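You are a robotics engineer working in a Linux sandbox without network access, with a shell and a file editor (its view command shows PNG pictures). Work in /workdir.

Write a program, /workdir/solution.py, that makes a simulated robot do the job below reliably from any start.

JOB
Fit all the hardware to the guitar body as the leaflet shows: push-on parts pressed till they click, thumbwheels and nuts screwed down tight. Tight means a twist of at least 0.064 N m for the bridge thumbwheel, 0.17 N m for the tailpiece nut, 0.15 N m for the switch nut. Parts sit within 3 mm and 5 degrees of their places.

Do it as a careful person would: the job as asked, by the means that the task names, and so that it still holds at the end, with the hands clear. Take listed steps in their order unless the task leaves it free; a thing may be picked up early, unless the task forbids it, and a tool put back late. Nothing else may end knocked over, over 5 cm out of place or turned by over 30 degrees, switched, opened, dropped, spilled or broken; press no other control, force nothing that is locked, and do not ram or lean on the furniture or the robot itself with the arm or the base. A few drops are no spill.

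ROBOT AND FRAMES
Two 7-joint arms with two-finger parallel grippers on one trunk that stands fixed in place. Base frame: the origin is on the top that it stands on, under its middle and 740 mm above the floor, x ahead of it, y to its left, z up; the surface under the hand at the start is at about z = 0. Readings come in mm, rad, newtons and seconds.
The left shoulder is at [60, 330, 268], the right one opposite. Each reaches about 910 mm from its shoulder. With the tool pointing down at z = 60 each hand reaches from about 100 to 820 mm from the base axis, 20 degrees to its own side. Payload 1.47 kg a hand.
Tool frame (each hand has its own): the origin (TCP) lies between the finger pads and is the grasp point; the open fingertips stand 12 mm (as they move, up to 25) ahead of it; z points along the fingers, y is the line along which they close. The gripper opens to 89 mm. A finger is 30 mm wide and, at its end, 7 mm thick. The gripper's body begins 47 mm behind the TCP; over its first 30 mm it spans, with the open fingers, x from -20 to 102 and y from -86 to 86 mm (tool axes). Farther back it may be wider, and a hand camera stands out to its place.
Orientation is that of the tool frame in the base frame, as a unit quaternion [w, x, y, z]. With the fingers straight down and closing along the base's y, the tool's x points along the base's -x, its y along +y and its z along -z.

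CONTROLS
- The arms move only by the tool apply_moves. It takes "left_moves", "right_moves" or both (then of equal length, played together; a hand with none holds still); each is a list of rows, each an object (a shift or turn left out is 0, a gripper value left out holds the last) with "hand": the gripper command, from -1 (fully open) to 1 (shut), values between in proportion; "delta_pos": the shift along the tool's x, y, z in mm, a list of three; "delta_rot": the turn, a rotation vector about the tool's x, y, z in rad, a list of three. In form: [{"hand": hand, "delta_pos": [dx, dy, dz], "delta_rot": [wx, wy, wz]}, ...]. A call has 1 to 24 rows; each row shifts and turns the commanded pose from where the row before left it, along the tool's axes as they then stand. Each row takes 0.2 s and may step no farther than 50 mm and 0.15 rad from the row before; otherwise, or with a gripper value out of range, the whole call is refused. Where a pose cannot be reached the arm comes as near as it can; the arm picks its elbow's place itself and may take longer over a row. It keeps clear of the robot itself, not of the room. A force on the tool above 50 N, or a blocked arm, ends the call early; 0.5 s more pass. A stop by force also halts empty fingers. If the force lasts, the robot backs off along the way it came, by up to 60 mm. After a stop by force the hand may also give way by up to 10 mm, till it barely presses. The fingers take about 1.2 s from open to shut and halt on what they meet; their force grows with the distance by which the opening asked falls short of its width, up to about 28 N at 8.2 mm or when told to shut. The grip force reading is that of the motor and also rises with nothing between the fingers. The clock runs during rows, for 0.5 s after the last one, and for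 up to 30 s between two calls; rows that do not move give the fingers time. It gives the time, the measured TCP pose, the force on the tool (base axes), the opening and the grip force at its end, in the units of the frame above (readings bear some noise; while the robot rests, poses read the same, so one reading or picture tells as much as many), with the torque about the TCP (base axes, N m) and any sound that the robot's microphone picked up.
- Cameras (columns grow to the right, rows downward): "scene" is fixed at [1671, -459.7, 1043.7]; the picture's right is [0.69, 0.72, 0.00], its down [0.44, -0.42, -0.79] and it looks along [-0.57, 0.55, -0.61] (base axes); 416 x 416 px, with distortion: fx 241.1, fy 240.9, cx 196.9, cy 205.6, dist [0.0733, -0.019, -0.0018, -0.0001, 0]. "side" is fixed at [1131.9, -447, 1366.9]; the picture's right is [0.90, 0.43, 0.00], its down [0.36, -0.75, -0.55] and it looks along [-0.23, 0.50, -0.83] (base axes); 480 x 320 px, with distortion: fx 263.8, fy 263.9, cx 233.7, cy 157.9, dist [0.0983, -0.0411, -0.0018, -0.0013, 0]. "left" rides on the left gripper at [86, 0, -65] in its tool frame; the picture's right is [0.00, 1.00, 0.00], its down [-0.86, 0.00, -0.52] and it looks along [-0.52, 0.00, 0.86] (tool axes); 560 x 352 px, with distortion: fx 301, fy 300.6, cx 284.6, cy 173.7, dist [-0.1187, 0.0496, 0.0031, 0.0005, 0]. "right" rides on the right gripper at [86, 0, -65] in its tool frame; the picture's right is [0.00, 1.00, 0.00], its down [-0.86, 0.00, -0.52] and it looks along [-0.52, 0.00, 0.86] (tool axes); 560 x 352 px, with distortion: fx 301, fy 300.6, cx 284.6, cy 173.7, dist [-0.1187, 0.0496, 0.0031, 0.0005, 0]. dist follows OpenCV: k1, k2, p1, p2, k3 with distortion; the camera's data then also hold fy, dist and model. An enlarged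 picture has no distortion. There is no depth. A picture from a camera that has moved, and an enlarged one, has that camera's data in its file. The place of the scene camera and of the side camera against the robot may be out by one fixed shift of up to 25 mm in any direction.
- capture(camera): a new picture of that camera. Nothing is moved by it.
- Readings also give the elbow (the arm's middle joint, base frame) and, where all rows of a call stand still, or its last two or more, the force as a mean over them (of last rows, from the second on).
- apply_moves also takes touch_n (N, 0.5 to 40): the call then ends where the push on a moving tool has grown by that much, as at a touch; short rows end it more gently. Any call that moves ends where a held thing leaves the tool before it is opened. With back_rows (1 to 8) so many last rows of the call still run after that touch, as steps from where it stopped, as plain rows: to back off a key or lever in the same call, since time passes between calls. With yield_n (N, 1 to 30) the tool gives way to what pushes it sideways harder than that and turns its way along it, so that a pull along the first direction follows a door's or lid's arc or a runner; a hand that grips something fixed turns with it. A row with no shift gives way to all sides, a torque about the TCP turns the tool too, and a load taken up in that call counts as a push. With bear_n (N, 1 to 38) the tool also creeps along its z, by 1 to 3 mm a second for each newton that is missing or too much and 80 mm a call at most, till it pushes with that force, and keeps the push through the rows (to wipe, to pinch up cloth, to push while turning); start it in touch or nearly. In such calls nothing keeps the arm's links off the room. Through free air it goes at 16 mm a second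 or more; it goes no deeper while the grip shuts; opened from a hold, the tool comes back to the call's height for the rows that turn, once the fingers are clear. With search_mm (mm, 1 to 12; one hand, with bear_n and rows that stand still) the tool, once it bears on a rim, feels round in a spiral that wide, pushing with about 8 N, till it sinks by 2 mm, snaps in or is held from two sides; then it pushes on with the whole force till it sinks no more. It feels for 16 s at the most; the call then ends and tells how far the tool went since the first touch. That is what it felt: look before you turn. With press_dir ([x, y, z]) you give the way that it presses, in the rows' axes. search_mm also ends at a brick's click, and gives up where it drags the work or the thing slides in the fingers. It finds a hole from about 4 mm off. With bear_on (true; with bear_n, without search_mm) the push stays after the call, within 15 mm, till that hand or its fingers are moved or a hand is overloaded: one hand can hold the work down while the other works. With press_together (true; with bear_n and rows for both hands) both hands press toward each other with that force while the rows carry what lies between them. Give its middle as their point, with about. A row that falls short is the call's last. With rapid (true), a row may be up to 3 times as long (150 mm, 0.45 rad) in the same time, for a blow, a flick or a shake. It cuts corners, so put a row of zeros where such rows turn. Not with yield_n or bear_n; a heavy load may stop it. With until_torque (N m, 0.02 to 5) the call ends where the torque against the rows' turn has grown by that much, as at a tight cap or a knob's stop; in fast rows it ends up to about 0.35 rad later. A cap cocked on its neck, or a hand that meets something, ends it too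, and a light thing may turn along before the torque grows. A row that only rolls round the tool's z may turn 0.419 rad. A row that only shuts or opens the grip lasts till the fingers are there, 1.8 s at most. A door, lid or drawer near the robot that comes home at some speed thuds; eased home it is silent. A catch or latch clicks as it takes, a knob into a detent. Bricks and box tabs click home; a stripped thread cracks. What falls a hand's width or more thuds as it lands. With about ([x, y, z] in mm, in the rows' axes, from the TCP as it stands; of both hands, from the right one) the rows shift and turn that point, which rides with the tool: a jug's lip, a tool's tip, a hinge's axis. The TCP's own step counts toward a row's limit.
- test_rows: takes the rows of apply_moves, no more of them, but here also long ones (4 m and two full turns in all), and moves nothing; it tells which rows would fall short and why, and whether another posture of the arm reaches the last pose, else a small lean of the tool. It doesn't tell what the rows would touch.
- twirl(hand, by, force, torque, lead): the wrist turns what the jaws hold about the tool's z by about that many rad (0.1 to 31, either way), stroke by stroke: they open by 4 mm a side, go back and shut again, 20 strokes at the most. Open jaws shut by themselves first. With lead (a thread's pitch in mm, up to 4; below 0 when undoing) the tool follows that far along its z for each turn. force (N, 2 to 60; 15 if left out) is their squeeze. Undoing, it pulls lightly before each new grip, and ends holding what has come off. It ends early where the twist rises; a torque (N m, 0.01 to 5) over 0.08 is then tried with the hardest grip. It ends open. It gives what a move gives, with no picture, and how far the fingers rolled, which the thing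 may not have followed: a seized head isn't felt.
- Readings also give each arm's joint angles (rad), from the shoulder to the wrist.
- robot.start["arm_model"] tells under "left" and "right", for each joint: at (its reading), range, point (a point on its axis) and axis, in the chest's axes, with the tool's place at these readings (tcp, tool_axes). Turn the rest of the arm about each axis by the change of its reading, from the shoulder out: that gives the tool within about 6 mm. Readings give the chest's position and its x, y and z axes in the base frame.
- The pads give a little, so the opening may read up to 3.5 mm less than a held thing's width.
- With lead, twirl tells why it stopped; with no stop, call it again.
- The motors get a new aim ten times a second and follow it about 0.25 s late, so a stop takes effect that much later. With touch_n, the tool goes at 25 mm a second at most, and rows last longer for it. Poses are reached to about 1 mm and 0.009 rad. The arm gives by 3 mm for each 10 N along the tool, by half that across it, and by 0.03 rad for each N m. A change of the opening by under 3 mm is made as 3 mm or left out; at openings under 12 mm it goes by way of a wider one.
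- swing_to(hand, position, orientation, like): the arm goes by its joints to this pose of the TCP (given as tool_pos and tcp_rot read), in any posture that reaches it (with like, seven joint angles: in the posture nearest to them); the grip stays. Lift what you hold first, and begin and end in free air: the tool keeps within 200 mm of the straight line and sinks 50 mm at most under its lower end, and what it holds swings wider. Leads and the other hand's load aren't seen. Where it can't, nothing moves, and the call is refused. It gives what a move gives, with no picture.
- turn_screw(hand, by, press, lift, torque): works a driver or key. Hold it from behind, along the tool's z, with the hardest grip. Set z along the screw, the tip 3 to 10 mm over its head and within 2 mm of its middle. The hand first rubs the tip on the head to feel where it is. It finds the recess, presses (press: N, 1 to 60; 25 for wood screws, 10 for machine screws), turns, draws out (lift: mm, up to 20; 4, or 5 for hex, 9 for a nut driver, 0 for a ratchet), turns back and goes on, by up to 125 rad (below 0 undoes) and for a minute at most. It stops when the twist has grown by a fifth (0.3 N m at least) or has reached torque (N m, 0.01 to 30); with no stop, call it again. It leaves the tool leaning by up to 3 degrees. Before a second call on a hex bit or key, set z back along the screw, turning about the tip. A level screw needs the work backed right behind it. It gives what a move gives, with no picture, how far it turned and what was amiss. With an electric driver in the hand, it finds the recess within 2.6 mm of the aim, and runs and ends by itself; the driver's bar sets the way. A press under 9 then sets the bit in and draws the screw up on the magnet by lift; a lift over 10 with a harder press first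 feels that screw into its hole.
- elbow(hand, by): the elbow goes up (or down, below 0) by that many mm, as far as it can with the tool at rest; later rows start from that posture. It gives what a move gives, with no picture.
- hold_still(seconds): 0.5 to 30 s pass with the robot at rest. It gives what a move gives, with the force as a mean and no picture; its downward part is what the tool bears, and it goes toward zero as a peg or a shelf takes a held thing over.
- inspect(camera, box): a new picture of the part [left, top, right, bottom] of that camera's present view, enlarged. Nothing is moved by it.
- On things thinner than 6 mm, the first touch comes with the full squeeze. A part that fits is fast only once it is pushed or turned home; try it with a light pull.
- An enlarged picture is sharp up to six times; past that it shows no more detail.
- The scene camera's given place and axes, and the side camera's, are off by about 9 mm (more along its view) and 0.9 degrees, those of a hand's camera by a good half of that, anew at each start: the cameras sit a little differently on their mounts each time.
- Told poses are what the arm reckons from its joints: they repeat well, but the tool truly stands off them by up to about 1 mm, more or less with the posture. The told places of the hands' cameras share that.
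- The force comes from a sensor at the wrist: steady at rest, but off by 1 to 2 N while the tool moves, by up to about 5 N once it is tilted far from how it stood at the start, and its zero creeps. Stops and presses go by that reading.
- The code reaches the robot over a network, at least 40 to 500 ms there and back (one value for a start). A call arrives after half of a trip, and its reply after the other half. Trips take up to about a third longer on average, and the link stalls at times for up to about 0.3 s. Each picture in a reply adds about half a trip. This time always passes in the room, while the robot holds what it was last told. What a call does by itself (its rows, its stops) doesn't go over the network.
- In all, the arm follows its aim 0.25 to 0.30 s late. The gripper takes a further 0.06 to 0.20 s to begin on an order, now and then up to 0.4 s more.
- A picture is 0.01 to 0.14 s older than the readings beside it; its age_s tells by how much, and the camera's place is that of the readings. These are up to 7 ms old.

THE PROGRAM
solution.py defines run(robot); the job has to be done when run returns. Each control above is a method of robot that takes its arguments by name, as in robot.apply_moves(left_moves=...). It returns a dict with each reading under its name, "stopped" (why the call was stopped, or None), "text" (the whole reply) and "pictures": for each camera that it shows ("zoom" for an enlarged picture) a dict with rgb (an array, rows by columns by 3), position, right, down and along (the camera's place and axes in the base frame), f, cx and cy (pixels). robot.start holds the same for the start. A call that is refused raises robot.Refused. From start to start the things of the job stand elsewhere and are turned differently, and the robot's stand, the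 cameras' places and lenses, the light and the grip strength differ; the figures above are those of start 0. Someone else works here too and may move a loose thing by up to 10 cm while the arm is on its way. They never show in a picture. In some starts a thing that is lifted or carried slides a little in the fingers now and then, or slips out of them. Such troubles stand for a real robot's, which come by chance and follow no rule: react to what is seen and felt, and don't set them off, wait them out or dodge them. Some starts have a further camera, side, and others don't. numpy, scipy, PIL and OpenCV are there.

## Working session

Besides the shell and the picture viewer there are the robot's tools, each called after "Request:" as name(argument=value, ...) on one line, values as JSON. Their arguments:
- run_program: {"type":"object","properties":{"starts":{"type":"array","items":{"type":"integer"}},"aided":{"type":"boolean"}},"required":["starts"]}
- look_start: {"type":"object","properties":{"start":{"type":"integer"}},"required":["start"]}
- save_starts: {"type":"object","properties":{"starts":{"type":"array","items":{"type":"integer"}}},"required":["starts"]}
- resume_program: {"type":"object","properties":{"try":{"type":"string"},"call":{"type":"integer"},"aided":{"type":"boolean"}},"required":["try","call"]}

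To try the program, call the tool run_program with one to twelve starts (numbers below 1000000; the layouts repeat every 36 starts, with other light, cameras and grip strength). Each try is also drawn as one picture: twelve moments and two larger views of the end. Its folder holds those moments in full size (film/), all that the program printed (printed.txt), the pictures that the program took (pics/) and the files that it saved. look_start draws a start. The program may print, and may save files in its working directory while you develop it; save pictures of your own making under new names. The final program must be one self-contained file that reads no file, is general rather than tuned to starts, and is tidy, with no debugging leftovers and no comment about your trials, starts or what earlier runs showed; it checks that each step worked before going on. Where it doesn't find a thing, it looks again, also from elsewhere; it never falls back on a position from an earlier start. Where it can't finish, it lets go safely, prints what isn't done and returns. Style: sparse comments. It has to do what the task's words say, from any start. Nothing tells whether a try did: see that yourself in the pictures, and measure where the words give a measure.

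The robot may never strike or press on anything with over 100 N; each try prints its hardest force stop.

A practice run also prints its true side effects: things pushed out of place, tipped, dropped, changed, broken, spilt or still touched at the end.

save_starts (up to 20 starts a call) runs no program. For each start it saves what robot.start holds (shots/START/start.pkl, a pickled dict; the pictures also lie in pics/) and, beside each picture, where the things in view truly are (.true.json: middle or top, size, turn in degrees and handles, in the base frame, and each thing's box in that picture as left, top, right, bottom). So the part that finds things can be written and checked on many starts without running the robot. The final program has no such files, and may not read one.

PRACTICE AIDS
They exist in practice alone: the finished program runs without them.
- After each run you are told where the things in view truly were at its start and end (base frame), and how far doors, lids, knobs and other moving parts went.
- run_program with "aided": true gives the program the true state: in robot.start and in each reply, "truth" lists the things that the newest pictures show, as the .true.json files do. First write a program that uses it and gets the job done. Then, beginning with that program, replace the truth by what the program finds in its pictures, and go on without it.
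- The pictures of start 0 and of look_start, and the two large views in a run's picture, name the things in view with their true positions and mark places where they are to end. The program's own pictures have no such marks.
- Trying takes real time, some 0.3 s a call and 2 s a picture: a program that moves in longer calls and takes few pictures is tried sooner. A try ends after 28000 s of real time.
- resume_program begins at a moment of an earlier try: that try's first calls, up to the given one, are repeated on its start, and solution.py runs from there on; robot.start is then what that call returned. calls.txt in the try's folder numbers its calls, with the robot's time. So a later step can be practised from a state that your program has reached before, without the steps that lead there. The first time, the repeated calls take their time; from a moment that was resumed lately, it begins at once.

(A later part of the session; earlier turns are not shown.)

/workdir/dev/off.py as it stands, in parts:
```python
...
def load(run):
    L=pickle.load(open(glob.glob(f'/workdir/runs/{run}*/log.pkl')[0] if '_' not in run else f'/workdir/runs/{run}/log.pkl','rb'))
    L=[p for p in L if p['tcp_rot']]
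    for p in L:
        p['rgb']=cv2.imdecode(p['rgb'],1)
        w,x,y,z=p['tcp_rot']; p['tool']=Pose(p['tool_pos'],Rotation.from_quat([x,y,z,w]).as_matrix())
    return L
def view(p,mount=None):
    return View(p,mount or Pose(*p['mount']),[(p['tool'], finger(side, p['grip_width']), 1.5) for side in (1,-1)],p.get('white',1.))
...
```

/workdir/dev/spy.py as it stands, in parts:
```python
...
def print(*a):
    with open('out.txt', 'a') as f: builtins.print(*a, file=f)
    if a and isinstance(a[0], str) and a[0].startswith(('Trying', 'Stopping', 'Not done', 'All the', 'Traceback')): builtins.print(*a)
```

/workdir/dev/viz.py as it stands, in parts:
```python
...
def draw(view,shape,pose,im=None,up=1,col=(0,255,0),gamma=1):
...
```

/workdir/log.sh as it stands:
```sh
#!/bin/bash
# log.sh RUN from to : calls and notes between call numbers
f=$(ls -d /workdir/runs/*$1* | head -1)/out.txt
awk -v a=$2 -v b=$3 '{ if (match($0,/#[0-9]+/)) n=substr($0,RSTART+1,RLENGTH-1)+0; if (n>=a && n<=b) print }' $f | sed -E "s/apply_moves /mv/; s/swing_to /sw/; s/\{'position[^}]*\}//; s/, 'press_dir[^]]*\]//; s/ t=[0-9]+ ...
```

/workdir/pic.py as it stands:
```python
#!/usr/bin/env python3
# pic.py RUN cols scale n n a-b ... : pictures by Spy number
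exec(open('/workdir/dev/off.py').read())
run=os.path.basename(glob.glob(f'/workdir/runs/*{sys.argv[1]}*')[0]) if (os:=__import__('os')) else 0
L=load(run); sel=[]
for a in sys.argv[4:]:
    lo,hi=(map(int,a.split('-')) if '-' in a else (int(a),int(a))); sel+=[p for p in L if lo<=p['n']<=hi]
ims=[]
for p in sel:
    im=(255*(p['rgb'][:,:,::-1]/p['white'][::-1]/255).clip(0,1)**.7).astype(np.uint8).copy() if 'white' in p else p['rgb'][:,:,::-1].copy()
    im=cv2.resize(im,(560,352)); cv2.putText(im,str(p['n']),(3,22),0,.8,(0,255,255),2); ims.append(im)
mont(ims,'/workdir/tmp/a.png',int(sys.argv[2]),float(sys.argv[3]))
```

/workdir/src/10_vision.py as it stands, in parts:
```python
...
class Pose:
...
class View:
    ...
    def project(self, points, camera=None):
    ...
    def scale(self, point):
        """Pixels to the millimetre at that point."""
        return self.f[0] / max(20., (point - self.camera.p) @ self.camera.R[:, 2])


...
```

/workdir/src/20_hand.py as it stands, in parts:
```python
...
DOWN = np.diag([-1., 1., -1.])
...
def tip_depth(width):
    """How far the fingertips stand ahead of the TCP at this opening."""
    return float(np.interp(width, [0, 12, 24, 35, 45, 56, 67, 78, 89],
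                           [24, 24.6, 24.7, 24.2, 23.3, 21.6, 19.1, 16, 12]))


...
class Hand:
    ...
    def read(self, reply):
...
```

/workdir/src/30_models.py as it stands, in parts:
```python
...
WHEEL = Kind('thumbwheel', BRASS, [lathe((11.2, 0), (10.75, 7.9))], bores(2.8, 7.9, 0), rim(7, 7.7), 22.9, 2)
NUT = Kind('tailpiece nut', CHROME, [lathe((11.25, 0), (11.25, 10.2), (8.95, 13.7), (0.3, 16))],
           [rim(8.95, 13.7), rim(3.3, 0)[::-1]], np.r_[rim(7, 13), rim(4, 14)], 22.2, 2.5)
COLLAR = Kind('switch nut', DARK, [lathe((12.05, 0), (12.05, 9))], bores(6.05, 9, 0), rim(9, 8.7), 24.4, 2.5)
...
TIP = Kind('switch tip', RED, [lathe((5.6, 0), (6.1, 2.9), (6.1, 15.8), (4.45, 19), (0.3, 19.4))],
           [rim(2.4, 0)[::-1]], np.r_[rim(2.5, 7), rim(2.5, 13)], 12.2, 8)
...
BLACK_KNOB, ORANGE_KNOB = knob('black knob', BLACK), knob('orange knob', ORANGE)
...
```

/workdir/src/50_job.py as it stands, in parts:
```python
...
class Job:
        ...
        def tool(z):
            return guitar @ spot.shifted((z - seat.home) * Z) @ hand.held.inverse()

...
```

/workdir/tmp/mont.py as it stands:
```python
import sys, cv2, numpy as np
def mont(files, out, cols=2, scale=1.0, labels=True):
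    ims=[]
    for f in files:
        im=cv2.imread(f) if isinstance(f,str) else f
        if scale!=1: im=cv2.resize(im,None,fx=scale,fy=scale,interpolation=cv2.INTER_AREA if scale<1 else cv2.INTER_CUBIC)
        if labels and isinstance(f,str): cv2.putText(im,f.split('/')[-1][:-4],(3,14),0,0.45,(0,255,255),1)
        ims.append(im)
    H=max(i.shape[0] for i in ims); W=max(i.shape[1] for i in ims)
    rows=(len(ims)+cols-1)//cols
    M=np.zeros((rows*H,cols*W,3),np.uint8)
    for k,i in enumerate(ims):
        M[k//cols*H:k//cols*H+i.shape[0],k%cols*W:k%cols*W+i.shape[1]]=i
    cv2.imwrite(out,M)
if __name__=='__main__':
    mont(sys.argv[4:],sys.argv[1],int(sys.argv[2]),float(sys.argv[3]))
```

```bash
cd /workdir; export OMP_NUM_THREADS=1 OPENBLAS_NUM_THREADS=1; grep -v '^  #' runs/021_start4/out.txt | sed 's/array//g; s/  */ /g' | cut -c1-170 | sed -n '331,420p' | grep -v 'grip own\|above\|eased'; ./pic.py 021_start4 3 1 849-854 969-970; cat dev/viz.py 2>/dev/null | head -40
```

```text
#1065 identify orange knob 0.63 [0.28 0.21 0.25 0.35 0.19] [614.98 444.89 17.4 ] tilt 0.0
#1075 held [-0.02 -0.32 0.52] [-0. -0. 0.] 0.78 [-0.65 -0.34 1.08] [-0. -0.01 -0. ] 0.81
#1075 guitar [517.26 33.61 -0.24] 94.03 support 0.79
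#1078 probe [0. 0.] off [ 0.15 -0.47] proud -4.0
#1094 pressed 23 heard True proud 1.2
#1100 guitar [518.08 32.42 0.1 ] 94.37 support 0.85
#1100 check proud [-0.04 0.13 1.35] support 0.94 colour 1.0
#1100 == orange knob [ -72. -122. 44.6]
#1100 lead orange knob [416.38 516.11 -7.45] 0.93
#1109 identify orange knob 0.65 [0.29 0.22 0.21 0.36 0.19] [414.52 513.55 9.4 ] tilt 0.0
#1117 guitar [517.63 33.24 -0.53] 94.19 support 0.93
#1119 set down 42.077695086461844
#1130 identify orange knob 0.76 [0.27 0.24 0.2 0.42 0.15] [440.07 16.48 51.4 ] tilt 0.0
#1139 held [-0.5 0.53 -0.83] [-0. 0. -0.] 0.63 [-1.54 0.3 -0.57] [ 0. -0.16 0. ] 0.8
#1139 guitar [517.38 31.63 0.46] 94.69 support 0.78
#1143 held [0.51 0.25 0.69] [ 0. 0. -0.] 0.75 [1.97 0.32 0.17] [-0. 0.14 0. ] 0.83
#1143 guitar [518.18 32.33 0.03] 94.38 support 0.82
#1147 held [ 0.22 -0.09 0.58] [-0. 0. 0.] 0.62 [ 4.44 -0.32 -8.06] [-0. -0.67 0. ] 0.83
Trying again: the orange knob has turned in the fingers.
#1150 guitar [518.02 32.64 0.37] 94.2 support 0.93
#1152 set down 54.156640440690076
#1162 identify orange knob 0.88 [0.3 0.24 0.23 0.48 0.19] [438.32 5.58 51.4 ] tilt 0.0
#1171 held [ 0.09 0.75 -0.26] [-0. -0. 0.] 0.64 [-1.35 0.54 0.24] [ 0. -0.17 0. ] 0.78
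#1171 guitar [518.14 32.68 0.36] 94.27 support 0.75
#1175 held [-0.07 -0.4 -0.06] [ 0. 0. -0.] 0.73 [ 1.39 -0.37 -0.58] [0. 0.14 0. ] 0.84
#1175 guitar [517.8 32.19 0.09] 94.46 support 0.83
#1179 held [0.03 0.42 0.06] [ 0. 0. -0.] 0.61 [ 4.4 0.12 -8.93] [-0. -0.68 0. ] 0.82
Trying again: the orange knob has turned in the fingers.
#1182 guitar [518.14 32.82 0.46] 94.21 support 0.92
#1184 set down 53.37532117968189
#1194 identify orange knob 0.88 [0.29 0.24 0.2 0.48 0.16] [436.54 8.6 51.4 ] tilt 0.0
#1203 held [ 0.02 0.14 -0.91] [-0. -0.01 0. ] 0.62 [-0.48 0.16 -1.22] [ 0. -0.16 0. ] 0.79
#1203 guitar [517.57 32.01 0.27] 94.51 support 0.76
#1207 held [-0.02 0.12 0.87] [ 0. 0. -0.] 0.67 [ 5.36 0.07 -8.23] [ 0. -0.53 0. ] 0.8
Trying again: the orange knob has turned in the fingers.
#1211 guitar [518.71 32.91 0.04] 94.27 support 0.93
#1215 set down 58.675713135244415
#1224 identify orange knob 0.83 [0.27 0.22 0.21 0.46 0.15] [444.15 21.04 51.4 ] tilt 0.0
#1233 held [-0.38 0.17 -0.38] [0. 0.01 0. ] 0.62 [ 5.09 0.04 -9.99] [-0. -0.7 0. ] 0.8
Trying again: the orange knob has turned in the fingers.
#1236 guitar [518.37 32.99 0.45] 94.25 support 0.93
#1238 set down 53.65022735138671
#1248 identify orange knob 0.87 [0.28 0.24 0.21 0.48 0.17] [438.38 6.08 51.4 ] tilt 0.0
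#1257 held [-0.28 0.69 -0.95] [-0. -0. -0.] 0.57 [-0.96 0.64 -1.16] [ 0. -0.16 0. ] 0.79
#1257 guitar [517.57 31.75 0.13] 94.58 support 0.77
#1261 held [-0.12 -0.3 0.61] [-0. 0. 0.] 0.7 [ 0.83 -0.23 0.58] [ 0. 0.15 -0. ] 0.86
#1261 guitar [517.69 31.93 0.11] 94.5 support 0.84
#1265 held [-0.3 0.07 -0.43] [-0. -0. -0.] 0.59 [ 4.26 -0.19 -9.64] [ 0. -0.68 0. ] 0.84
Trying again: the orange knob has turned in the fingers.
#1268 guitar [518.01 32.9 0.39] 94.28 support 0.94
#1270 set down 53.39519784725478
#1280 identify orange knob 0.86 [0.29 0.24 0.21 0.47 0.18] [439.32 5.6 51.4 ] tilt 0.0
#1289 held [-0.75 0.5 -1.26] [-0. 0. 0.] 0.61 [-1.69 0.27 -1.09] [ 0. -0.17 -0. ] 0.77
#1289 guitar [517.67 31.96 0.17] 94.52 support 0.78
#1293 held [0.7 0.13 1.26] [0. 0. 0.] 0.67 [2.1 0.21 0.96] [-0. 0.16 0. ] 0.84
#1293 guitar [517.86 32.02 0.1 ] 94.49 support 0.85
#1297 held [ 0. -0.1 -0.2] [ 0. -0. -0.] 0.63 [ 4.62 -0.32 -9.26] [-0. -0.67 -0. ] 0.8
Trying again: the orange knob has turned in the fingers.
#1300 guitar [518.23 32.79 0.42] 94.22 support 0.93
#1302 set down 52.65122050508036
Stopping: the orange knob could not be fitted.
Not done: the tailpiece may not be fully home; the bridge may not be fully home; the switch washer may not be fully home; orange knob not fitted.
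import sys, pickle, cv2, numpy as np, math
sys.path[:0]=['/workdir/tmp','/workdir/dev']
from mont import mont
np.set_printoptions(precision=2,suppress=True,linewidth=200)
def draw(view,shape,pose,im=None,up=1,col=(0,255,0),gamma=1):
    if im is None:
        im=(255*(view.rgb[:,:,::-1]/255).clip(0,1)**gamma).astype(np.uint8)
        im=cv2.resize(im,None,fx=up,fy=up,interpolation=cv2.INTER_CUBIC) if up!=1 else im.copy()
    idx=shape.visible(pose.inverse()(view.camera.p)); P=pose(shape.P[idx]); P=P[view.shows(P)]
    for u in view.project(P):
        u=(u+.5)*up-.5
        x,y=int(round(u[0])),int(round(u[1])); im[max(y,0):y+1,max(x,0):x+1]=col
        if up>1: im[max(y,0):y+2,max(x,0):x+2]=col
    return im
```

View /workdir/tmp/a.png

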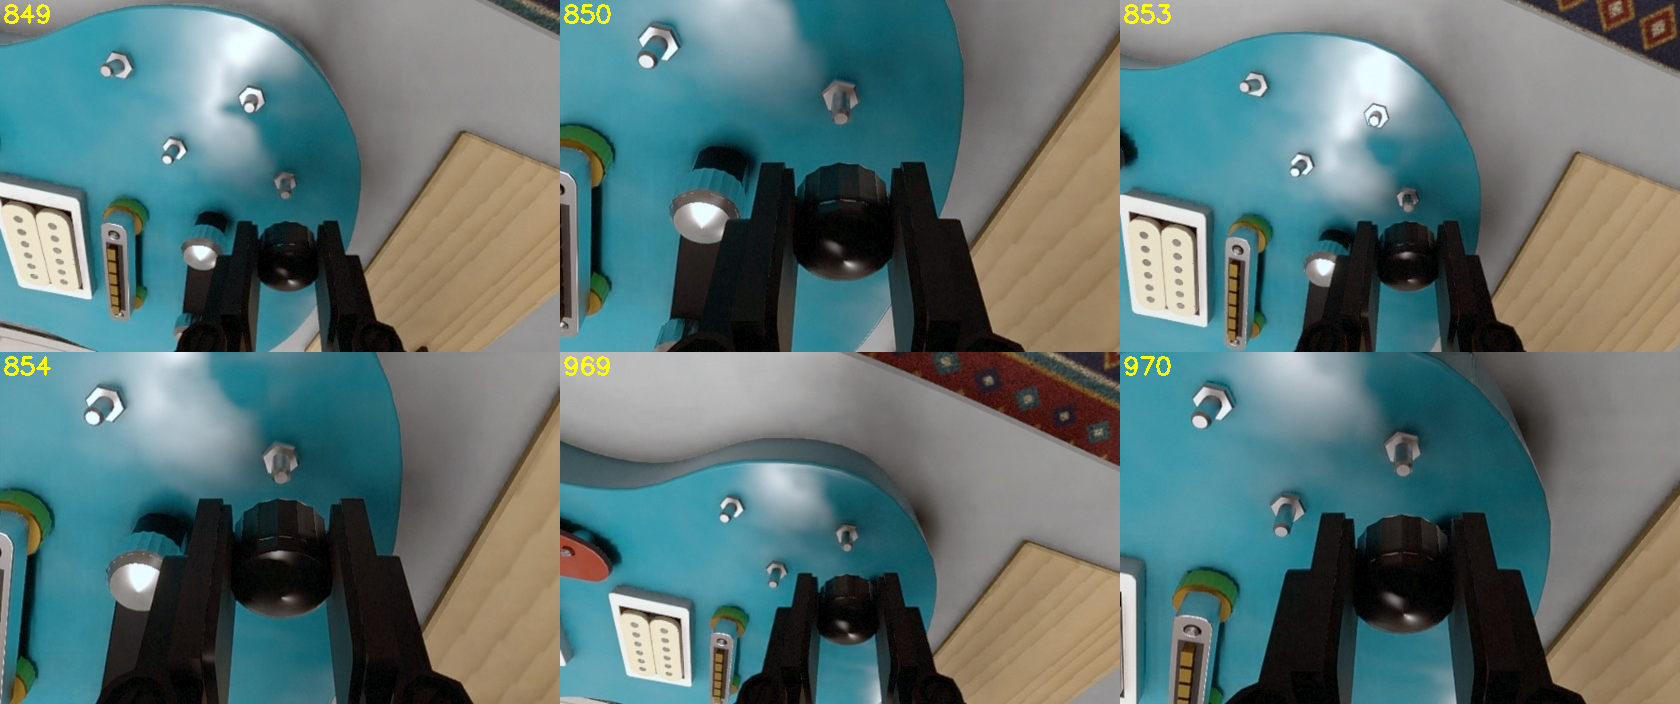

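```bash
cd /workdir; export OMP_NUM_THREADS=1 OPENBLAS_NUM_THREADS=1; cat > tmp/h1.py <<'E'
exec(open('/workdir/dev/off.py').read())
L={p['n']:p for p in load('021_start4')}
ims=[]
for n,kind in ((1075,ORANGE_KNOB),(1139,ORANGE_KNOB),(217,NUT),(67,WHEEL),(669,COLLAR),(701,TIP)):
    p=L[n]; v=view(p); tool=p['tool']
    pose=tool@Pose([0,0,tip_depth(kind.width)+kind.hold],DOWN)
    v.covers=[]
    im=draw(v,kind.shape,pose,up=3,gamma=.6)
    c=(v.project(pose(kind.middle))*3).astype(int); r=int(v.scale(pose.p)*3*19)
    im=cv2.copyMakeBorder(im,r,r,r,r,0)[c[1]:c[1]+2*r,c[0]:c[0]+2*r]
    ims.append(cv2.resize(im,(520,520),interpolation=cv2.INTER_AREA))
mont(ims,'tmp/a.png',3,1)
E
python3 tmp/h1.py; python3 - <<'E'
import json,glob
t=json.load(open(sorted(glob.glob('/workdir/shots/4/pics/*scene.true.json'))[0]))
for o in (t['things'] if isinstance(t,dict) else t): print({k:v for k,v in o.items() if k not in('box',)})
E
```

```text
{'name': 'guitar body', 'centre': [519.0, 33.0, 35.0], 'size': [421.0, 307.0, 70.0], 'yaw': 94.0, 'tilt': 0, 'foot_top_z': [0.0, 70.0]}
{'name': 'saddle bridge', 'centre': [370.0, 327.0, 14.0], 'size': [14.0, 90.0, 15.0], 'yaw': -135.0, 'tilt': 11, 'foot_top_z': [0.0, 28.0]}
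{'name': 'tailpiece', 'centre': [438.0, 427.0, 15.0], 'size': [19.0, 104.0, 13.0], 'yaw': 90.0, 'tilt': 0, 'foot_top_z': [8.0, 21.0]}
{'name': 'switch washer', 'centre': [520.0, 305.0, 19.0], 'size': [35.0, 35.0, 2.0], 'yaw': 90.0, 'tilt': 0, 'foot_top_z': [18.0, 20.0]}
{'name': 'black pickup', 'centre': [620.0, -262.0, 22.0], 'size': [38.0, 70.0, 28.0], 'yaw': 114.0, 'tilt': 0, 'foot_top_z': [8.0, 36.0]}
{'name': 'pickup ring', 'centre': [512.0, -269.0, 12.0], 'size': [50.0, 92.0, 8.0], 'yaw': 87.0, 'tilt': 0, 'foot_top_z': [8.0, 16.0]}
{'name': 'cream pickup', 'centre': [613.0, -361.0, 22.0], 'size': [38.0, 70.0, 28.0], 'yaw': 82.0, 'tilt': 0, 'foot_top_z': [8.0, 36.0]}
{'name': 'pickup ring', 'centre': [512.0, -406.0, 12.0], 'size': [50.0, 92.0, 8.0], 'yaw': 168.0, 'tilt': 0, 'foot_top_z': [8.0, 16.0]}
{'name': 'bridge thumbwheel', 'centre': [520.0, 365.0, 12.0], 'size': [23.0, 23.0, 8.0], 'yaw': 90.0, 'tilt': 0, 'foot_top_z': [8.0, 16.0]}
{'name': 'tailpiece nut', 'centre': [464.0, 305.0, 16.0], 'size': [23.0, 23.0, 16.0], 'yaw': 90.0, 'tilt': 0, 'foot_top_z': [8.0, 24.0]}
{'name': 'bridge thumbwheel', 'centre': [520.0, 423.0, 12.0], 'size': [23.0, 23.0, 8.0], 'yaw': 90.0, 'tilt': 0, 'foot_top_z': [8.0, 16.0]}
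{'name': 'tailpiece nut', 'centre': [464.0, 361.0, 16.0], 'size': [23.0, 23.0, 16.0], 'yaw': 90.0, 'tilt': 0, 'foot_top_z': [8.0, 24.0]}
{'name': 'volume knob', 'centre': [417.0, 514.0, 9.0], 'size': [23.0, 23.0, 19.0], 'yaw': 86.0, 'tilt': 0, 'foot_top_z': [0.0, 19.0]}
{'name': 'volume knob', 'centre': [617.0, 446.0, 17.0], 'size': [23.0, 23.0, 19.0], 'yaw': 125.0, 'tilt': 0, 'foot_top_z': [8.0, 27.0]}
{'name': 'tone knob', 'centre': [635.0, 391.0, 17.0], 'size': [23.0, 23.0, 19.0], 'yaw': 45.0, 'tilt': 0, 'foot_top_z': [8.0, 27.0]}
{'name': 'tone knob', 'centre': [473.0, 502.0, 9.0], 'size': [23.0, 23.0, 19.0], 'yaw': 133.0, 'tilt': 0, 'foot_top_z': [0.0, 19.0]}
```

View /workdir/tmp/a.png

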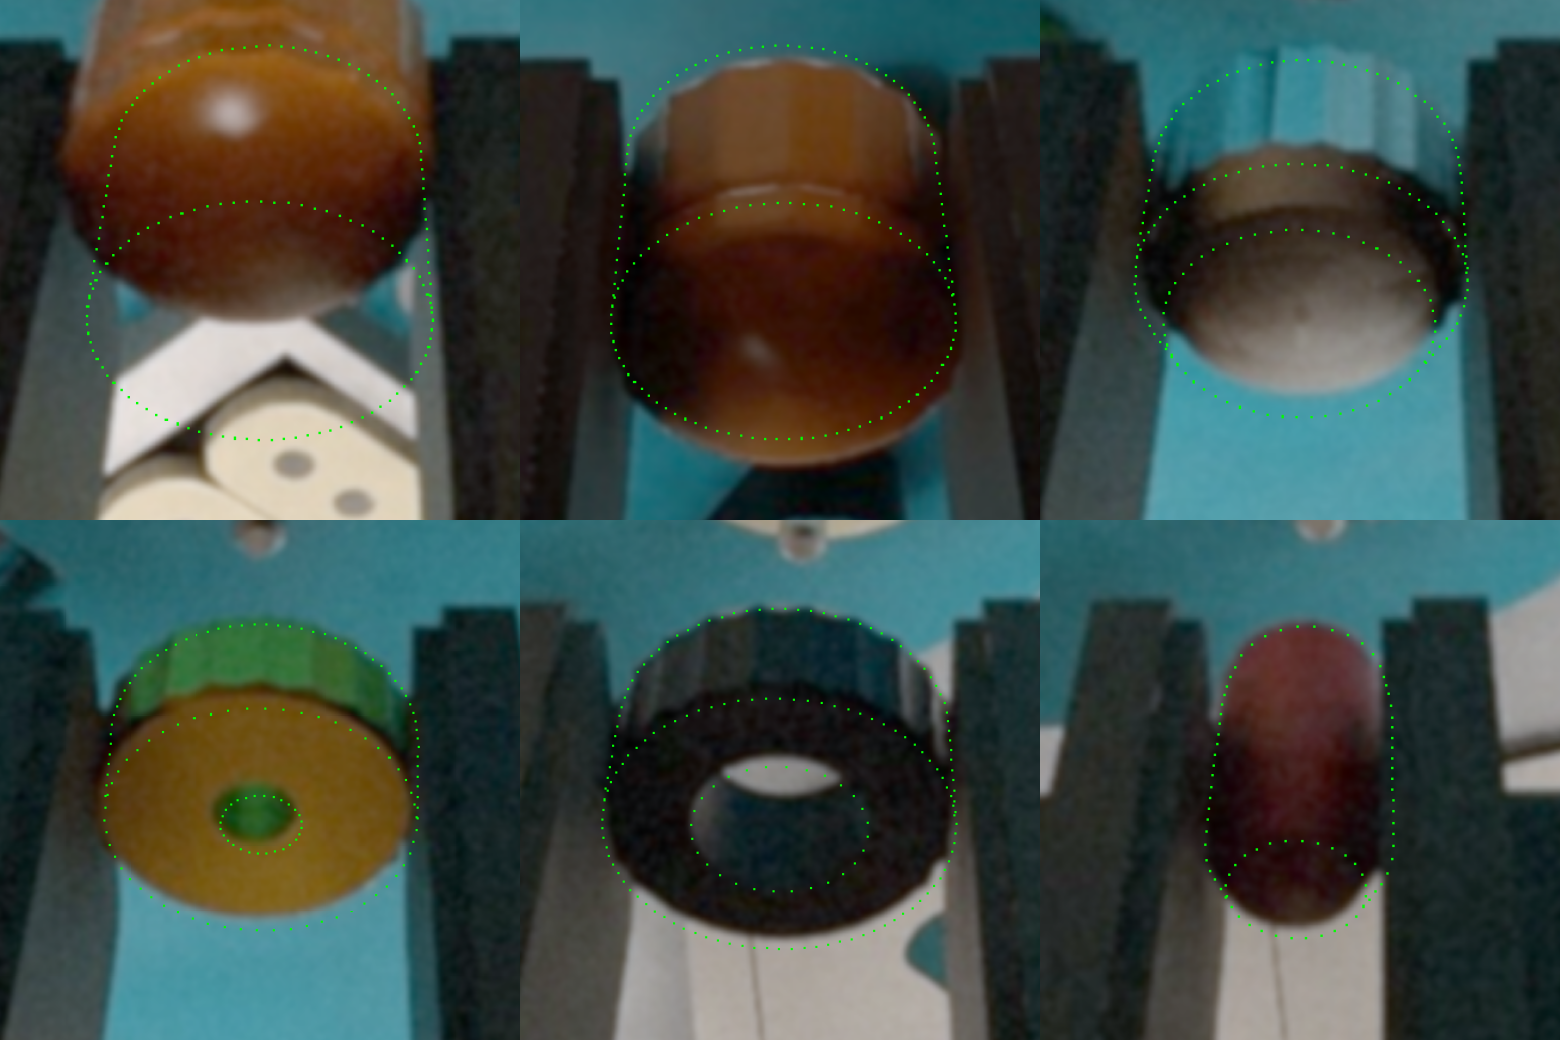

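```bash
cd /workdir; f(){ grep -v '^  #' runs/021_start$1/out.txt | sed 's/array//g; s/  */ /g' | cut -c1-150 | grep -v 'guitar \|above\|grip own'; }; f 0 | head -90; echo; echo ======27; f 27 | head -50
```

```text
#52 == thumbwheel [-76. 37. 42.6]
#52 lead thumbwheel [533.01 378.32 -1.53] 0.9
#59 identify thumbwheel 0.83 [0.21 0.16 0.31 0.31 0.16] [534.63 376.95 11.95] tilt 0.0
#68 held [-1.11 -0.26 -0.41] [0. 0. 0.] 0.73 [-3.82 -0.18 1.94] [ 0. -0.01 0. ] 0.89
#71 probe [0. 0.] off [-0.22 -0.37] proud 15.2
#78 eased -1.3
#88 check proud [ 0.04 -0.02 1.08] support 0.82 colour 0.04
#88 == thumbwheel [-76. -37. 42.6]
#88 lead thumbwheel [518.94 312.71 0.62] 0.87
#95 identify thumbwheel 0.9 [0.2 0.2 0.32 0.32 0.16] [519.79 313.61 11.95] tilt 0.0
#105 set down 42.2552117048323
#116 identify thumbwheel 0.87 [0.34 0.18 0.35 0.35 0.14] [457.42 -48.44 45.95] tilt 0.0
#125 held [-0.57 0.01 -0.03] [ 0. 0. -0.] 0.82 [-2.21 0.05 1.47] [-0. -0.02 -0. ] 0.88
#128 probe [0. 0.] off [-0.5 0.05] proud 1.2
#138 check proud [-0.06 -0.02 0.29] support 0.57 colour 0.0
#138 == tailpiece [-124. 0. 42.4]
#138 lead tailpiece [438.7 376.45 9.43] 0.78
#146 identify tailpiece 0.77 [0.29] [438.37 376.35 14.65] tilt 0.0
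#156 set down 41.8706922239463
#167 identify tailpiece 0.86 [0.25] [458.69 -47.5 48.65] tilt 0.0
#176 held [ 0.34 -0.44 0.07] [-0. -0. 0.] 0.52 [-1.57 0.11 5.54] [ 0. -0. 0.] 0.82
#179 probe [0. 0.] off [-0.36 0.08] proud 19.3
#185 eased -1.2
#199 pressed 42 heard False proud 0.3
#204 check proud [-0.14 -0.08 0.83] support 0.75 colour 1.0
#217 pressed 42 heard False proud 0.3
#222 check proud [-0.13 -0.13 0.3 ] support 0.75 colour 1.0
#235 pressed 42 heard False proud 0.3
#240 check proud [-0.13 -0.15 -0.3 ] support 0.74 colour 1.0
#240 == tailpiece nut [-124. 41. 55.5]
#240 lead tailpiece nut [574.09 310.38 -16.62] 0.74
#250 identify tailpiece nut 0.41 [0.36 0.35 0.22 0.22 0.81] [574.63 314.76 8. ] tilt 0.0
#250 lead tailpiece nut [ 642.25 -333.13 12.93] 0.69
#258 identify tailpiece nut 0.47 [0.44 0.3 0.25 0.23 0.29] [ 641.22 -333.38 30.42] tilt 0.0
#258 lead tailpiece nut [ 659.92 -281.9 8.97] 0.67
#265 identify tailpiece nut 0.46 [0.45 0.25 0.23 0.23 0.3 ] [ 658.14 -284.75 30.14] tilt 0.0
#265 lead tailpiece nut [463.51 265.05 12.97] 0.64
#273 identify tailpiece nut 0.68 [0.43 0.42 0.32 0.32 0.41] [463.5 263.32 16. ] tilt 0.0
#282 held [-0.41 0.83 0.47] [ 0. -0. -0.] 0.58 [-3.11 0.82 2.43] [ 0. -0.04 -0. ] 0.65
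#285 probe [0. 0.] off [0.74 0.47] proud 1.9
#287 eased 1.9
#297 check proud [ 0.07 0.07 -0.27] support 0.19 colour 0.98
Trying again: the tailpiece nut is not on its place.
#305 identify tailpiece nut 0.36 [] [ 518.03 -178.73 6.13] tilt 1.53
#312 identify tailpiece nut 0.37 [0.43 0.37 0.41 0.23 0.37] [ 585.32 -156.49 50. ] tilt 0.0
#312 lead tailpiece nut [574.09 310.38 -16.62] 0.74
#322 identify tailpiece nut 0.36 [0.36 0.35 0.23 0.22 0.82] [574.68 314.8 8. ] tilt 0.0
#322 lead tailpiece nut [ 642.25 -333.13 12.93] 0.69
#330 identify tailpiece nut 0.47 [0.44 0.27 0.25 0.23 0.29] [ 638.89 -333.69 26. ] tilt 0.0
#330 lead tailpiece nut [ 659.92 -281.9 8.97] 0.67
#337 identify tailpiece nut 0.46 [0.44 0.25 0.24 0.24 0.27] [ 657.9 -284.71 30.17] tilt 0.0
#337 lead tailpiece nut [ 639.44 -404.65 23.04] 0.56
#344 identify tailpiece nut 0.37 [0.46 0.21 0.26 0.26 0.18] [ 639.39 -406.98 26. ] tilt 0.0
#364 lead tailpiece nut [574.06 310.42 -17.96] 0.73
#372 identify tailpiece nut 0.4 [0.36 0.36 0.22 0.21 0.8 ] [574.67 314.78 8. ] tilt 0.0
#372 lead tailpiece nut [537.65 -46.86 58.65] 0.73
#380 identify tailpiece nut 0.43 [] [541.52 -43.92 53.25] tilt 1.57
#380 lead tailpiece nut [ 652.91 -285.57 -1.32] 0.72
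#387 identify tailpiece nut 0.46 [0.41 0.25 0.23 0.23 0.29] [ 656.55 -282.7 26. ] tilt 0.0
#387 lead tailpiece nut [ 645.98 -305.81 -1.92] 0.71
#394 identify tailpiece nut 0.43 [] [ 673.3 -295.65 11.25] tilt 1.57
#415 lead tailpiece nut [574.38 310.2 -16.96] 0.74
#423 identify tailpiece nut 0.41 [0.36 0.35 0.24 0.23 0.86] [574.85 315.13 8. ] tilt 0.0
#423 lead tailpiece nut [535.89 -46.93 60.33] 0.73
#431 identify tailpiece nut 0.41 [] [544.35 -43.73 53.25] tilt 1.57
#431 lead tailpiece nut [ 653.26 -285.07 -3.14] 0.72
#439 identify tailpiece nut 0.46 [0.41 0.24 0.24 0.24 0.27] [ 658.05 -284.56 30.06] tilt 0.0
#439 lead tailpiece nut [ 536.93 -339.83 25.58] 0.7
#446 identify tailpiece nut 0.38 [] [ 508.79 -343.02 19.25] tilt 1.57
Stopping: no loose tailpiece nut is to be seen.
Not done: the tailpiece may not be fully home; tailpiece nut not fitted; tailpiece nut not fitted; bridge not fitted; cream pickup not fitted; black p

======27
#52 == thumbwheel [-76. 37. 42.6]
#52 lead thumbwheel [518.94 264.98 1.71] 0.8
#58 identify thumbwheel 0.8 [0.22 0.22 0.33 0.33 0.16] [520.38 266.46 11.95] tilt 0.0
#67 held [-0.46 1.26 0.37] [ 0. 0. -0.] 0.8 [-2.44 1.16 2.34] [ 0. -0.02 -0. ] 0.88
#70 probe [0. 0.] off [-0.2 0.78] proud 0.1
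#81 check proud [ 0.06 -0.09 0.65] support 0.76 colour 0.2
#81 == thumbwheel [-76. -37. 42.6]
#81 lead thumbwheel [584.78 217.44 30.04] 0.75
#88 identify thumbwheel 0.4 [0.24 0.79 0.57 0.32 0.39] [584.43 208.05 45.95] tilt 0.0
#88 lead thumbwheel [ 633.9 -336.45 5.59] 0.75
#96 identify thumbwheel 0.46 [0.43 0.35 0.37 0.26 0.37] [ 650.52 -332.27 11.95] tilt 0.0
#96 lead thumbwheel [ 646.31 -386.06 12.81] 0.73
#103 identify thumbwheel 0.4 [0.36 0.26 0.31 0.2 0.27] [ 643.69 -384.47 3.95] tilt 0.0
#103 lead thumbwheel [ 654.04 -330.72 2.64] 0.73
#110 identify thumbwheel 0.5 [0.42 0.31 0.41 0.25 0.33] [ 648.4 -334.63 3.95] tilt 0.0
Trying again: something is in the way of the fingers at the thumbwheel.
#126 identify thumbwheel 0.43 [0.45 0.31 0.25 0.25 0.32] [ 637.8 -338.58 3.95] tilt 0.0
#133 identify thumbwheel 0.35 [] [ 596.18 -264.58 11.2 ] tilt 1.57
#133 lead thumbwheel [584.78 217.44 30.04] 0.75
#141 identify thumbwheel 0.39 [0.28 0.74 0.54 0.3 0.38] [584.75 208.24 45.95] tilt 0.0
#141 lead thumbwheel [ 633.9 -336.45 5.59] 0.75
#149 identify thumbwheel 0.44 [0.47 0.28 0.22 0.22 0.28] [ 637.69 -338.61 3.95] tilt 0.0
#149 lead thumbwheel [ 646.31 -386.06 12.81] 0.73
#156 identify thumbwheel 0.46 [0.43 0.29 0.35 0.24 0.31] [ 651.96 -386.42 11.95] tilt 0.0
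#156 lead thumbwheel [ 654.04 -330.72 2.64] 0.73
#163 identify thumbwheel 0.46 [0.46 0.28 0.32 0.22 0.28] [ 655.92 -334.19 3.95] tilt 0.0
#183 lead thumbwheel [ 394.17 -403.45 7.41] 0.81
#190 identify thumbwheel 0.5 [] [ 393.43 -394.61 29.2 ] tilt 1.57
Trying again: the thumbwheel was not gripped.
#205 identify thumbwheel 0.5 [] [ 393.55 -394.35 29.2 ] tilt 1.57
Trying again: the thumbwheel was not gripped.
#220 identify thumbwheel 0.49 [] [ 397.33 -393.11 37.2 ] tilt 1.57
Trying again: the thumbwheel was not gripped.
#234 identify thumbwheel 0.28 [] [ 393.89 -406.77 22.76] tilt 1.58
#241 identify thumbwheel 0.46 [] [ 447.24 -407.96 29.2 ] tilt 1.57
#241 lead thumbwheel [584.82 217.25 28.94] 0.75
#249 identify thumbwheel 0.39 [0.3 0.75 0.56 0.31 0.38] [584.72 208.11 45.95] tilt 0.0
#249 lead thumbwheel [ 640.08 -337.88 6.29] 0.73
#257 identify thumbwheel 0.42 [0.43 0.29 0.28 0.23 0.31] [ 656.91 -333.56 3.95] tilt 0.0
#257 lead thumbwheel [ 660.24 -332.51 5.19] 0.73
#264 identify thumbwheel 0.45 [0.45 0.26 0.33 0.22 0.28] [ 656.67 -333.74 3.95] tilt 0.0
#264 lead thumbwheel [ 652.66 -387.66 12.39] 0.72
#271 identify thumbwheel 0.46 [0.43 0.28 0.37 0.24 0.31] [ 652.06 -386.29 11.95] tilt 0.0
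#292 lead thumbwheel [ 394.24 -408.44 8.34] 0.83
#299 identify thumbwheel 0.49 [] [ 394.58 -395.54 29.2 ] tilt 1.57
Trying again: the thumbwheel was not gripped.
#313 identify thumbwheel 0.27 [] [ 394.93 -394.19 19.2 ] tilt 1.57
#320 identify thumbwheel 0.45 [] [ 465.54 -502. 11.2 ] tilt 1.57
#320 lead thumbwheel [584.68 217.35 28.88] 0.75
#328 identify thumbwheel 0.4 [0.3 0.76 0.57 0.32 0.37] [585.21 207.98 45.95] tilt 0.0
```

```bash
cd /workdir; f(){ grep -v '^  #' runs/021_start$1/out.txt | sed 's/array//g; s/  */ /g; s/\[-\?0\. -\?0\. -\?0\.\]//g' | cut -c1-130 | grep -v 'guitar \|above\|grip own\|lead '; }; f 14 | head -150; grep -n 'STOP' runs/021_start14/out.txt | grep -v 'touch\|twist' | cut -c1-260
```

```text
#52 == thumbwheel [-76. 37. 42.6]
#58 identify thumbwheel 0.73 [0.21 0.18 0.35 0.35 0.15] [533.72 384.05 11.95] tilt 0.0
#67 held [-0.11 0.33 0.64]  0.81 [-2.24 0.3 2.66] [-0. -0.02 -0. ] 0.91
#70 probe [0. 0.] off [0.08 0.35] proud 0.7
#81 check proud [0.01 0.06 1.03] support 0.79 colour 0.19
#81 == thumbwheel [-76. -37. 42.6]
#88 identify thumbwheel 0.9 [0.21 0.21 0.33 0.33 0.16] [520.64 421.69 11.95] tilt 0.0
#97 held [-0.72 -0.21 -0.22]  0.85 [-2.86 -0.22 1.64] [ 0. -0.04 0. ] 0.93
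#100 probe [0. 0.] off [-0.22 0.34] proud 16.0
#106 eased -1.0
#116 check proud [-0.04 0.11 0.64] support 0.77 colour 0.06
#116 == tailpiece [-124. 0. 42.4]
#123 identify tailpiece 0.78 [0.31] [438.49 425.51 14.65] tilt 0.0
#132 held [-0.61 0.59 0.48]  0.73 [-1.89 0.5 2.16] [-0. -0.01 0. ] 0.79
#135 probe [0. 0.] off [-0.55 0.4 ] proud -0.3
#151 pressed 42 heard False proud 0.3
#157 check proud [-0.1 0.54 0.12] support 0.65 colour 1.0
#170 pressed 42 heard False proud 0.3
#176 check proud [-0.05 0.55 -0.32] support 0.63 colour 1.0
#189 pressed 42 heard False proud 0.0
#196 check proud [-0.06 0.62 -1.07] support 0.67 colour 1.0
#196 == tailpiece nut [-124. 41. 55.5]
#205 identify tailpiece nut 0.42 [0.36 0.36 0.24 0.23 0.84] [575.23 364.58 8. ] tilt 0.0
#212 identify tailpiece nut 0.67 [0.5 0.46 0.34 0.34 0.45] [464.41 303.83 16. ] tilt 0.0
#221 held [-0.6 0.08 0.53]  0.68 [-3.1 0.07 2.53] [ 0. -0.02 0. ] 0.76
#224 probe [0. 0.] off [0.12 0. ] proud 1.8
#225 eased 1.8
#240 check proud [-0. -0.06 -0.52] support 0.79 colour 1.0
#240 == tailpiece nut [-124. -41. 55.5]
#249 identify tailpiece nut 0.43 [0.39 0.36 0.27 0.25 0.85] [575.46 364.55 8. ] tilt 0.0
#258 identify tailpiece nut 0.39 [0.48 0.17 0.27 0.27 0.18] [ 639.41 -357.05 26. ] tilt 0.0
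#266 identify tailpiece nut 0.66 [0.45 0.37 0.31 0.31 0.4 ] [464.12 360. 16. ] tilt 0.0
Trying again: the left hand was stopped on its way (stopped in row 3 (left hand): the held thing left the tool; the commanded pose
#279 identify tailpiece nut 0.68 [0.41 0.35 0.3 0.3 0.42] [459.51 360.83 16. ] tilt 0.0
#288 held [-0.53 0.16 0.22]  0.72 [-1.76 0.16 1.19] [-0. -0.01 -0. ] 0.74
#291 probe [0. 0.] off [-0.22 -0.07] proud -0.2
#303 check proud [ 0.12 0.06 -0.47] support 0.83 colour 1.0
#303 == bridge [-76. 0. 50.4]
#310 identify bridge 0.71 [0.22] [351.86 323.03 12.89] tilt 0.11
#319 held [-0.3 0.19 0.06]  0.65 [-0.67 0.19 0.45]  0.65
#322 probe [0. 0.] off [-0.15 0.31] proud 1.0
#336 pressed 42 heard False proud 1.3
#341 check proud [-0.06 -0. 2.06] support 0.78 colour 1.0
#355 pressed 42 heard False proud 1.3
#362 check proud [-0.04 -0.03 2.04] support 0.78 colour 1.0
#377 pressed 42 heard False proud 1.0
#383 check proud [-0.04 0.03 2.08] support 0.78 colour 1.0
#383 == cream pickup [-26. 0. 26.3]
#391 identify cream pickup 0.82 [0.45] [ 612.93 -361.13 21.65] tilt 0.0
#400 held [0.35 0.22 0.67] [-0. -0.02 -0. ] 0.66 [-1.49 0.31 1.85] [-0. -0.06 0. ] 0.8
#403 probe [0. 0.] off [-0.03 -0.61] proud 0.3
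#415 pressed 33 heard True proud 0.9
#420 check proud [ 0.05 0.34 -0.17] support 0.69 colour 1.0
#420 == black pickup [68. 0. 26.3]
#427 identify black pickup 0.79 [0.44] [ 670.03 -252.4 19.07] tilt 0.23
#436 held [ 0.5 0.66 -0.26]  0.73 [ 0.79 0.67 -0.55]  0.73
#439 probe [0. 0.] off [0.11 0.74] proud -0.0
#449 pressed 23 heard True proud 1.1
#455 check proud [ 0.01 0.09 -0.16] support 0.78 colour 1.0
#455 == pickup ring [-26. 0. 41.9]
#462 identify pickup ring 0.95 [] [ 511.67 -361.23 11.88] tilt 0.0
#471 held [0.04 0.81 0.4 ]  0.88 [-0.08 0.82 0.54] [ 0. -0. -0.] 0.88
#474 probe [0. 0.] off [-0.17 -0.01] proud -0.5
#484 pressed 23 heard True proud 0.6
#489 check proud [ 0.07 0.2 -0.06] support 0.91 colour 1.0
#489 == pickup ring [68. 0. 41.9]
#496 identify pickup ring 0.95 [] [ 544.74 -267. 11.88] tilt 0.0
#505 held [-1. -0.1 0.77]  0.87 [-1.38 -0.08 1.19]  0.89
#508 probe [0. 0.] off [-0.35 -0.4 ] proud -0.8
#523 pressed 33 heard True proud -2.0
#527 check proud [ 0.09 0.23 -0.32] support 0.87 colour 1.0
#527 == pickguard [ 52. -78. 50.]
#534 identify pickguard 0.91 [] [ 410.33 -319.07 19.85] tilt 0.0
#543 held [-0.43 -0.07 0.1 ] [ 0. -0. -0.01] 0.87 [-0.77 -0.08 0.05] [-0. -0.03 -0.01] 0.9
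#546 probe [0. 0.] off [ 1.23 -0.17] proud 2.6
#549 eased -2.3
#565 pressed 23 heard True proud 0.5
#570 check proud [-0.07 0.04 -0.32] support 0.87 colour 1.0
#570 == switch washer [128. 90. 42.2]
#577 identify switch washer 0.81 [] [519.6 304.51 19. ] tilt 0.0
#586 held [ 0.8 -0.47 0.48] [ 0. -0. -0.] 0.84 [ 0.91 -0.47 0.38]  0.84
#589 probe [0. 0.] off [-0.17 -0.2 ] proud -8.3
#605 pressed 42 heard False proud 0.3
#610 check proud [0.09 0.22 1.29] support 0.86 colour 0.66
#625 pressed 42 heard False proud 0.1
#629 check proud [0.07 0.19 1.31] support 0.87 colour 0.64
#643 pressed 42 heard False proud 0.6
#647 check proud [-0.07 -0.31 1.11] support 0.87 colour 0.48
#647 == switch nut [128. 90. 44.3]
#656 identify switch nut 0.76 [0.49 0.3 0.51 0.31 0.31] [429.72 478.46 4.5 ] tilt 0.0
#666 held [-0.23 -0.92 0.73]  0.61 [-1.66 -0.87 2.1 ] [ 0. 0.01 -0. ] 0.69
#669 probe [0. 0.] off [-0.14 -0.19] proud 2.2
#673 eased -1.4
#687 check proud [ 0.1 0.07 -1.32] support 0.76 colour 1.0
#687 == switch tip [128. 90. 60.3]
#695 identify switch tip 0.82 [] [588.72 485.04 6.1 ] tilt 1.57
#705 set down 41.79930939932539
#715 identify switch tip 0.65 [] [458.8 17.11 48.1 ] tilt 1.57
#725 held [0.17 0.94 0.25] [ 0. 0. -0.] 0.85 [0.94 0.95 0.1 ] [-0. 0.04 0. ] 0.93
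#728 probe [0. 0.] off [0.19 0.44] proud 2.2
#729 eased 2.0
#732 probe [1.2 0. ] off [ 0.57 -1.27] proud 4.5
#733 eased 4.5
#736 probe [-1.2 0. ] off [-0.01 0.66] proud 2.4
#737 eased 2.0
#740 probe [0.6 1.04] off [-0.14 -1.25] proud 4.4
#741 eased 4.3
#744 probe [-0.6 -1.04] off [0.56 1.35] proud 4.6
#747 eased 3.0
#748 eased 2.1
#751 probe [-0.6 1.04] off [-0.24 0.17] proud 2.0
#752 eased 1.9
#757 probe [ 0.6 -1.04] off [1.25 0.2 ] proud 4.2
#759 eased 3.7
#762 probe [2.3 0. ] off [ 2.26 -1.73] proud 4.4
#764 eased 4.5
#767 probe [1.76 1.48] off [ 0.32 -3.17] proud 4.6
#768 eased 4.5
#771 probe [0.4 2.27] off [-1.3 -2.35] proud 4.5
#772 eased 4.5
#775 probe [-1.15 1.99] off [-2.11 -1.2 ] proud 4.5
#776 eased 4.2
#779 probe [-2.16 0.79] off [-1.44 0.41] proud 4.5
#782 eased 4.5
#785 probe [-2.16 -0.79] off [-0.36 1.02] proud 2.3
#787 eased 2.1
#790 probe [-1.15 -1.99] off [0.23 2. ] proud 4.0
#792 eased 4.2
#795 probe [ 0.4 -2.27] off [1.27 1.19] proud 3.9
#797 eased 4.2
#800 probe [ 1.76 -1.48] off [ 2.65 -0.27] proud 4.2
#803 eased 4.3
#808 held [ 0.41 -0.71 0.21] [ 0. -0. -0.] 0.89 [ 1.48 -0.7 -0.96] [ 0. -0. -0.] 0.92
#811 probe [0. 0.] off [ 0.83 -0.04] proud 1.9
#812 eased 1.9
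#815 probe [1.2 0. ] off [ 1.22 -1.45] proud 4.2
#816 eased 4.1
#819 probe [-1.2 0. ] off [0.13 0.26] proud 1.8
#821 eased 1.2
#835 pressed 33 heard True proud -1.4
#839 check proud [ 0.01 0.01 -0.67] support 0.77 colour 1.0
#839 == black knob [-158. -82. 44.6]
#846 identify black knob 0.68 [0.32 0.22 0.36 0.38 0.41] [385.88 526.39 9.4 ] tilt 0.0
#856 set down 41.668325803780334
#868 identify black knob 0.8 [0.33 0.26 0.41 0.44 0.34] [457.09 16.94 51.4 ] tilt 0.0
#877 held [-0.04 0.79 0.5 ]  0.63 [ 4.63 0.78 -9.13] [ 0. -0.67 0. ] 0.84
Trying again: the black knob has turned in the fingers.
#882 set down 52.93980471510016
#892 identify black knob 0.77 [0.31 0.26 0.41 0.43 0.33] [457.44 5.89 51.4 ] tilt 0.0
#901 held [-0.44 1.85 0.21]  0.63 [-3.07 1.62 1.7 ] [-0. -0.17 -0. ] 0.74
286:  #272 t=706 apply_moves l  p=[464.1, 360.6, 115.4] F=[-0.2, -0.5, 0.1] Mz=-0.01 w=0.0 g=12.9 e=563/-0.0 STOP:row 3 the held thing left the tool 
536:  #486 t=1201 apply_moves r  p=[538.4, -1.6, 73.7] F=[-0.2, 0.2, 1.8] Mz=-0.02 w=42.2 g=0.1 e=491/0.2 STOP:row 3 the held thing left the tool 
581:  #524 t=1264 apply_moves r  p=[541.0, 92.2, 74.0] F=[-0.2, 1.4, 1.5] Mz=-0.01 w=39.6 g=1.9 e=450/0.0 STOP:row 9 the held thing left the tool 
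678:  #606 t=1400 apply_moves l  p=[448.3, 157.6, 69.2] F=[-0.6, -1.0, 2.0] Mz=-0.02 w=16.5 g=0.0 e=552/0.1 STOP:row 10 the held thing left the tool 
700:  #626 t=1431 apply_moves l  p=[449.3, 157.7, 69.6] F=[-1.1, -0.5, 0.1] Mz=0.0 w=17.2 g=0.1 e=552/0.1 STOP:row 12 the held thing left the tool 
720:  #644 t=1458 apply_moves l  p=[449.6, 157.2, 69.4] F=[-0.8, -0.4, 0.6] Mz=-0.01 w=17.2 g=0.0 e=552/0.1 STOP:row 10 the held thing left the tool 
1051:  #909 t=2005 apply_moves r  p=[446.0, 7.9, 70.7] F=[-0.7, 1.4, 2.0] Mz=-0.04 w=22.8 g=27.9 e=531/0.1 STOP:row 1 the force on the tool passed its limit at 50 N (the readings are from after the stop) ['stops so far: 1, the hardest at 50 N']
```

```bash
cd /workdir; export OMP_NUM_THREADS=1 OPENBLAS_NUM_THREADS=1; python3 - <<'E'
exec(open('/workdir/dev/off.py').read())
for r in ('021_start0','021_start27'):
    L=load(r); print([(p['n'],p['hand'][0]) for p in L if p['n']<=52])
E
./pic.py 021_start0 4 0.8 46-52 > /dev/null; cp tmp/a.png tmp/b.png; ./pic.py 021_start27 4 0.8 46-52; python3 -c "
import cv2,numpy as np
cv2.imwrite('/workdir/tmp/a.png',np.vstack([cv2.imread('/workdir/tmp/b.png'),cv2.imread('/workdir/tmp/a.png')]))"; ./log.sh 021_start0 282 297
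```

```text
[(1, 'r'), (2, 'l'), (7, 'r'), (9, 'r'), (11, 'r'), (13, 'r'), (15, 'r'), (18, 'r'), (20, 'r'), (22, 'r'), (24, 'r'), (25, 'r'), (27, 'r'), (28, 'r'), (31, 'l'), (33, 'l'), (35, 'l'), (37, 'l'), (39, 'l'), (42, 'l'), (44, 'l'), (46, 'l'), (48, 'l'), (49, 'l'), (51, 'l'), (52, 'l')]
[(1, 'r'), (2, 'l'), (7, 'r'), (9, 'r'), (11, 'r'), (13, 'r'), (15, 'r'), (18, 'r'), (20, 'r'), (22, 'r'), (24, 'r'), (25, 'r'), (27, 'r'), (28, 'r'), (31, 'l'), (33, 'l'), (35, 'l'), (37, 'l'), (39, 'l'), (42, 'l'), (44, 'l'), (46, 'l'), (48, 'l'), (49, 'l'), (51, 'l'), (52, 'l')]
#282 held [-0.41 0.83 0.47] [ 0. -0. -0.] 0.58 [-3.11 0.82 2.43] [ 0. -0.04 -0. ] 0.65
#282 guitar [537.45 -35.68 -0.31] 92.35 support 0.74
 #283 mvl p=[503.2,-162.7,103.2] F=[0.0,0.4,-0.2] w=22.9 g=28.2 
 #284 mvl p=[503.9,-163.6,97.8] F=[0.6,0.3,0.0] w=22.9 g=27.3 
 #285 mvl T p=[504.2,-163.2,92.8] F=[0.2,0.2,0.5] w=22.9 g=28.1 STOP:row 7 touch 
#285 probe [0. 0.] off [0.74 0.47] proud 1.9
 #286 mvl p=[503.9,-162.8,92.7] F=[0.1,0.2,3.8] w=22.9 g=27.9 
 #287 mvl p=[503.8,-162.7,92.8] F=[0.8,-0.4,5.9] w=22.9 g=27.6 
#287 eased 1.9
 #288 mvl p=[503.9,-162.8,92.7] F=[-0.6,0.7,2.5] w=22.9 g=28.1 
 #289 mvl p=[503.9,-162.8,92.7] F=[-0.5,0.3,0.4] w=22.9 g=27.9 
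 #290 mvl p=[503.9,-162.8,92.7] F=[-0.4,0.2,0.0] w=29.9 
 #291 mvl p=[503.9,-162.8,92.7] F=[-0.4,0.1,0.0] w=29.9 
 #292 mvl p=[500.8,-161.2,92.0] F=[-0.4,0.2,-0.3] w=29.9 
 #293 mvl T p=[502.5,-161.5,90.5] F=[0.0,0.7,0.1] w=29.9 
 #294 mvl p=[502.0,-161.2,90.2] F=[-0.1,0.7,0.0] w=0.0 g=22.3 
 #295 mvl p=[501.6,-160.7,126.9] F=[-0.4,0.9,-0.7] w=0.0 g=22.3 
 #296 mvl p=[502.4,-161.1,127.8] F=[0.1,0.0,0.3] w=59.6 
#297 guitar [537.53 -35.38 -0.4 ] 92.57 support 0.75
#297 check proud [ 0.07 0.07 -0.27] support 0.19 colour 0.98
Trying again: the tailpiece nut is not on its place.
```

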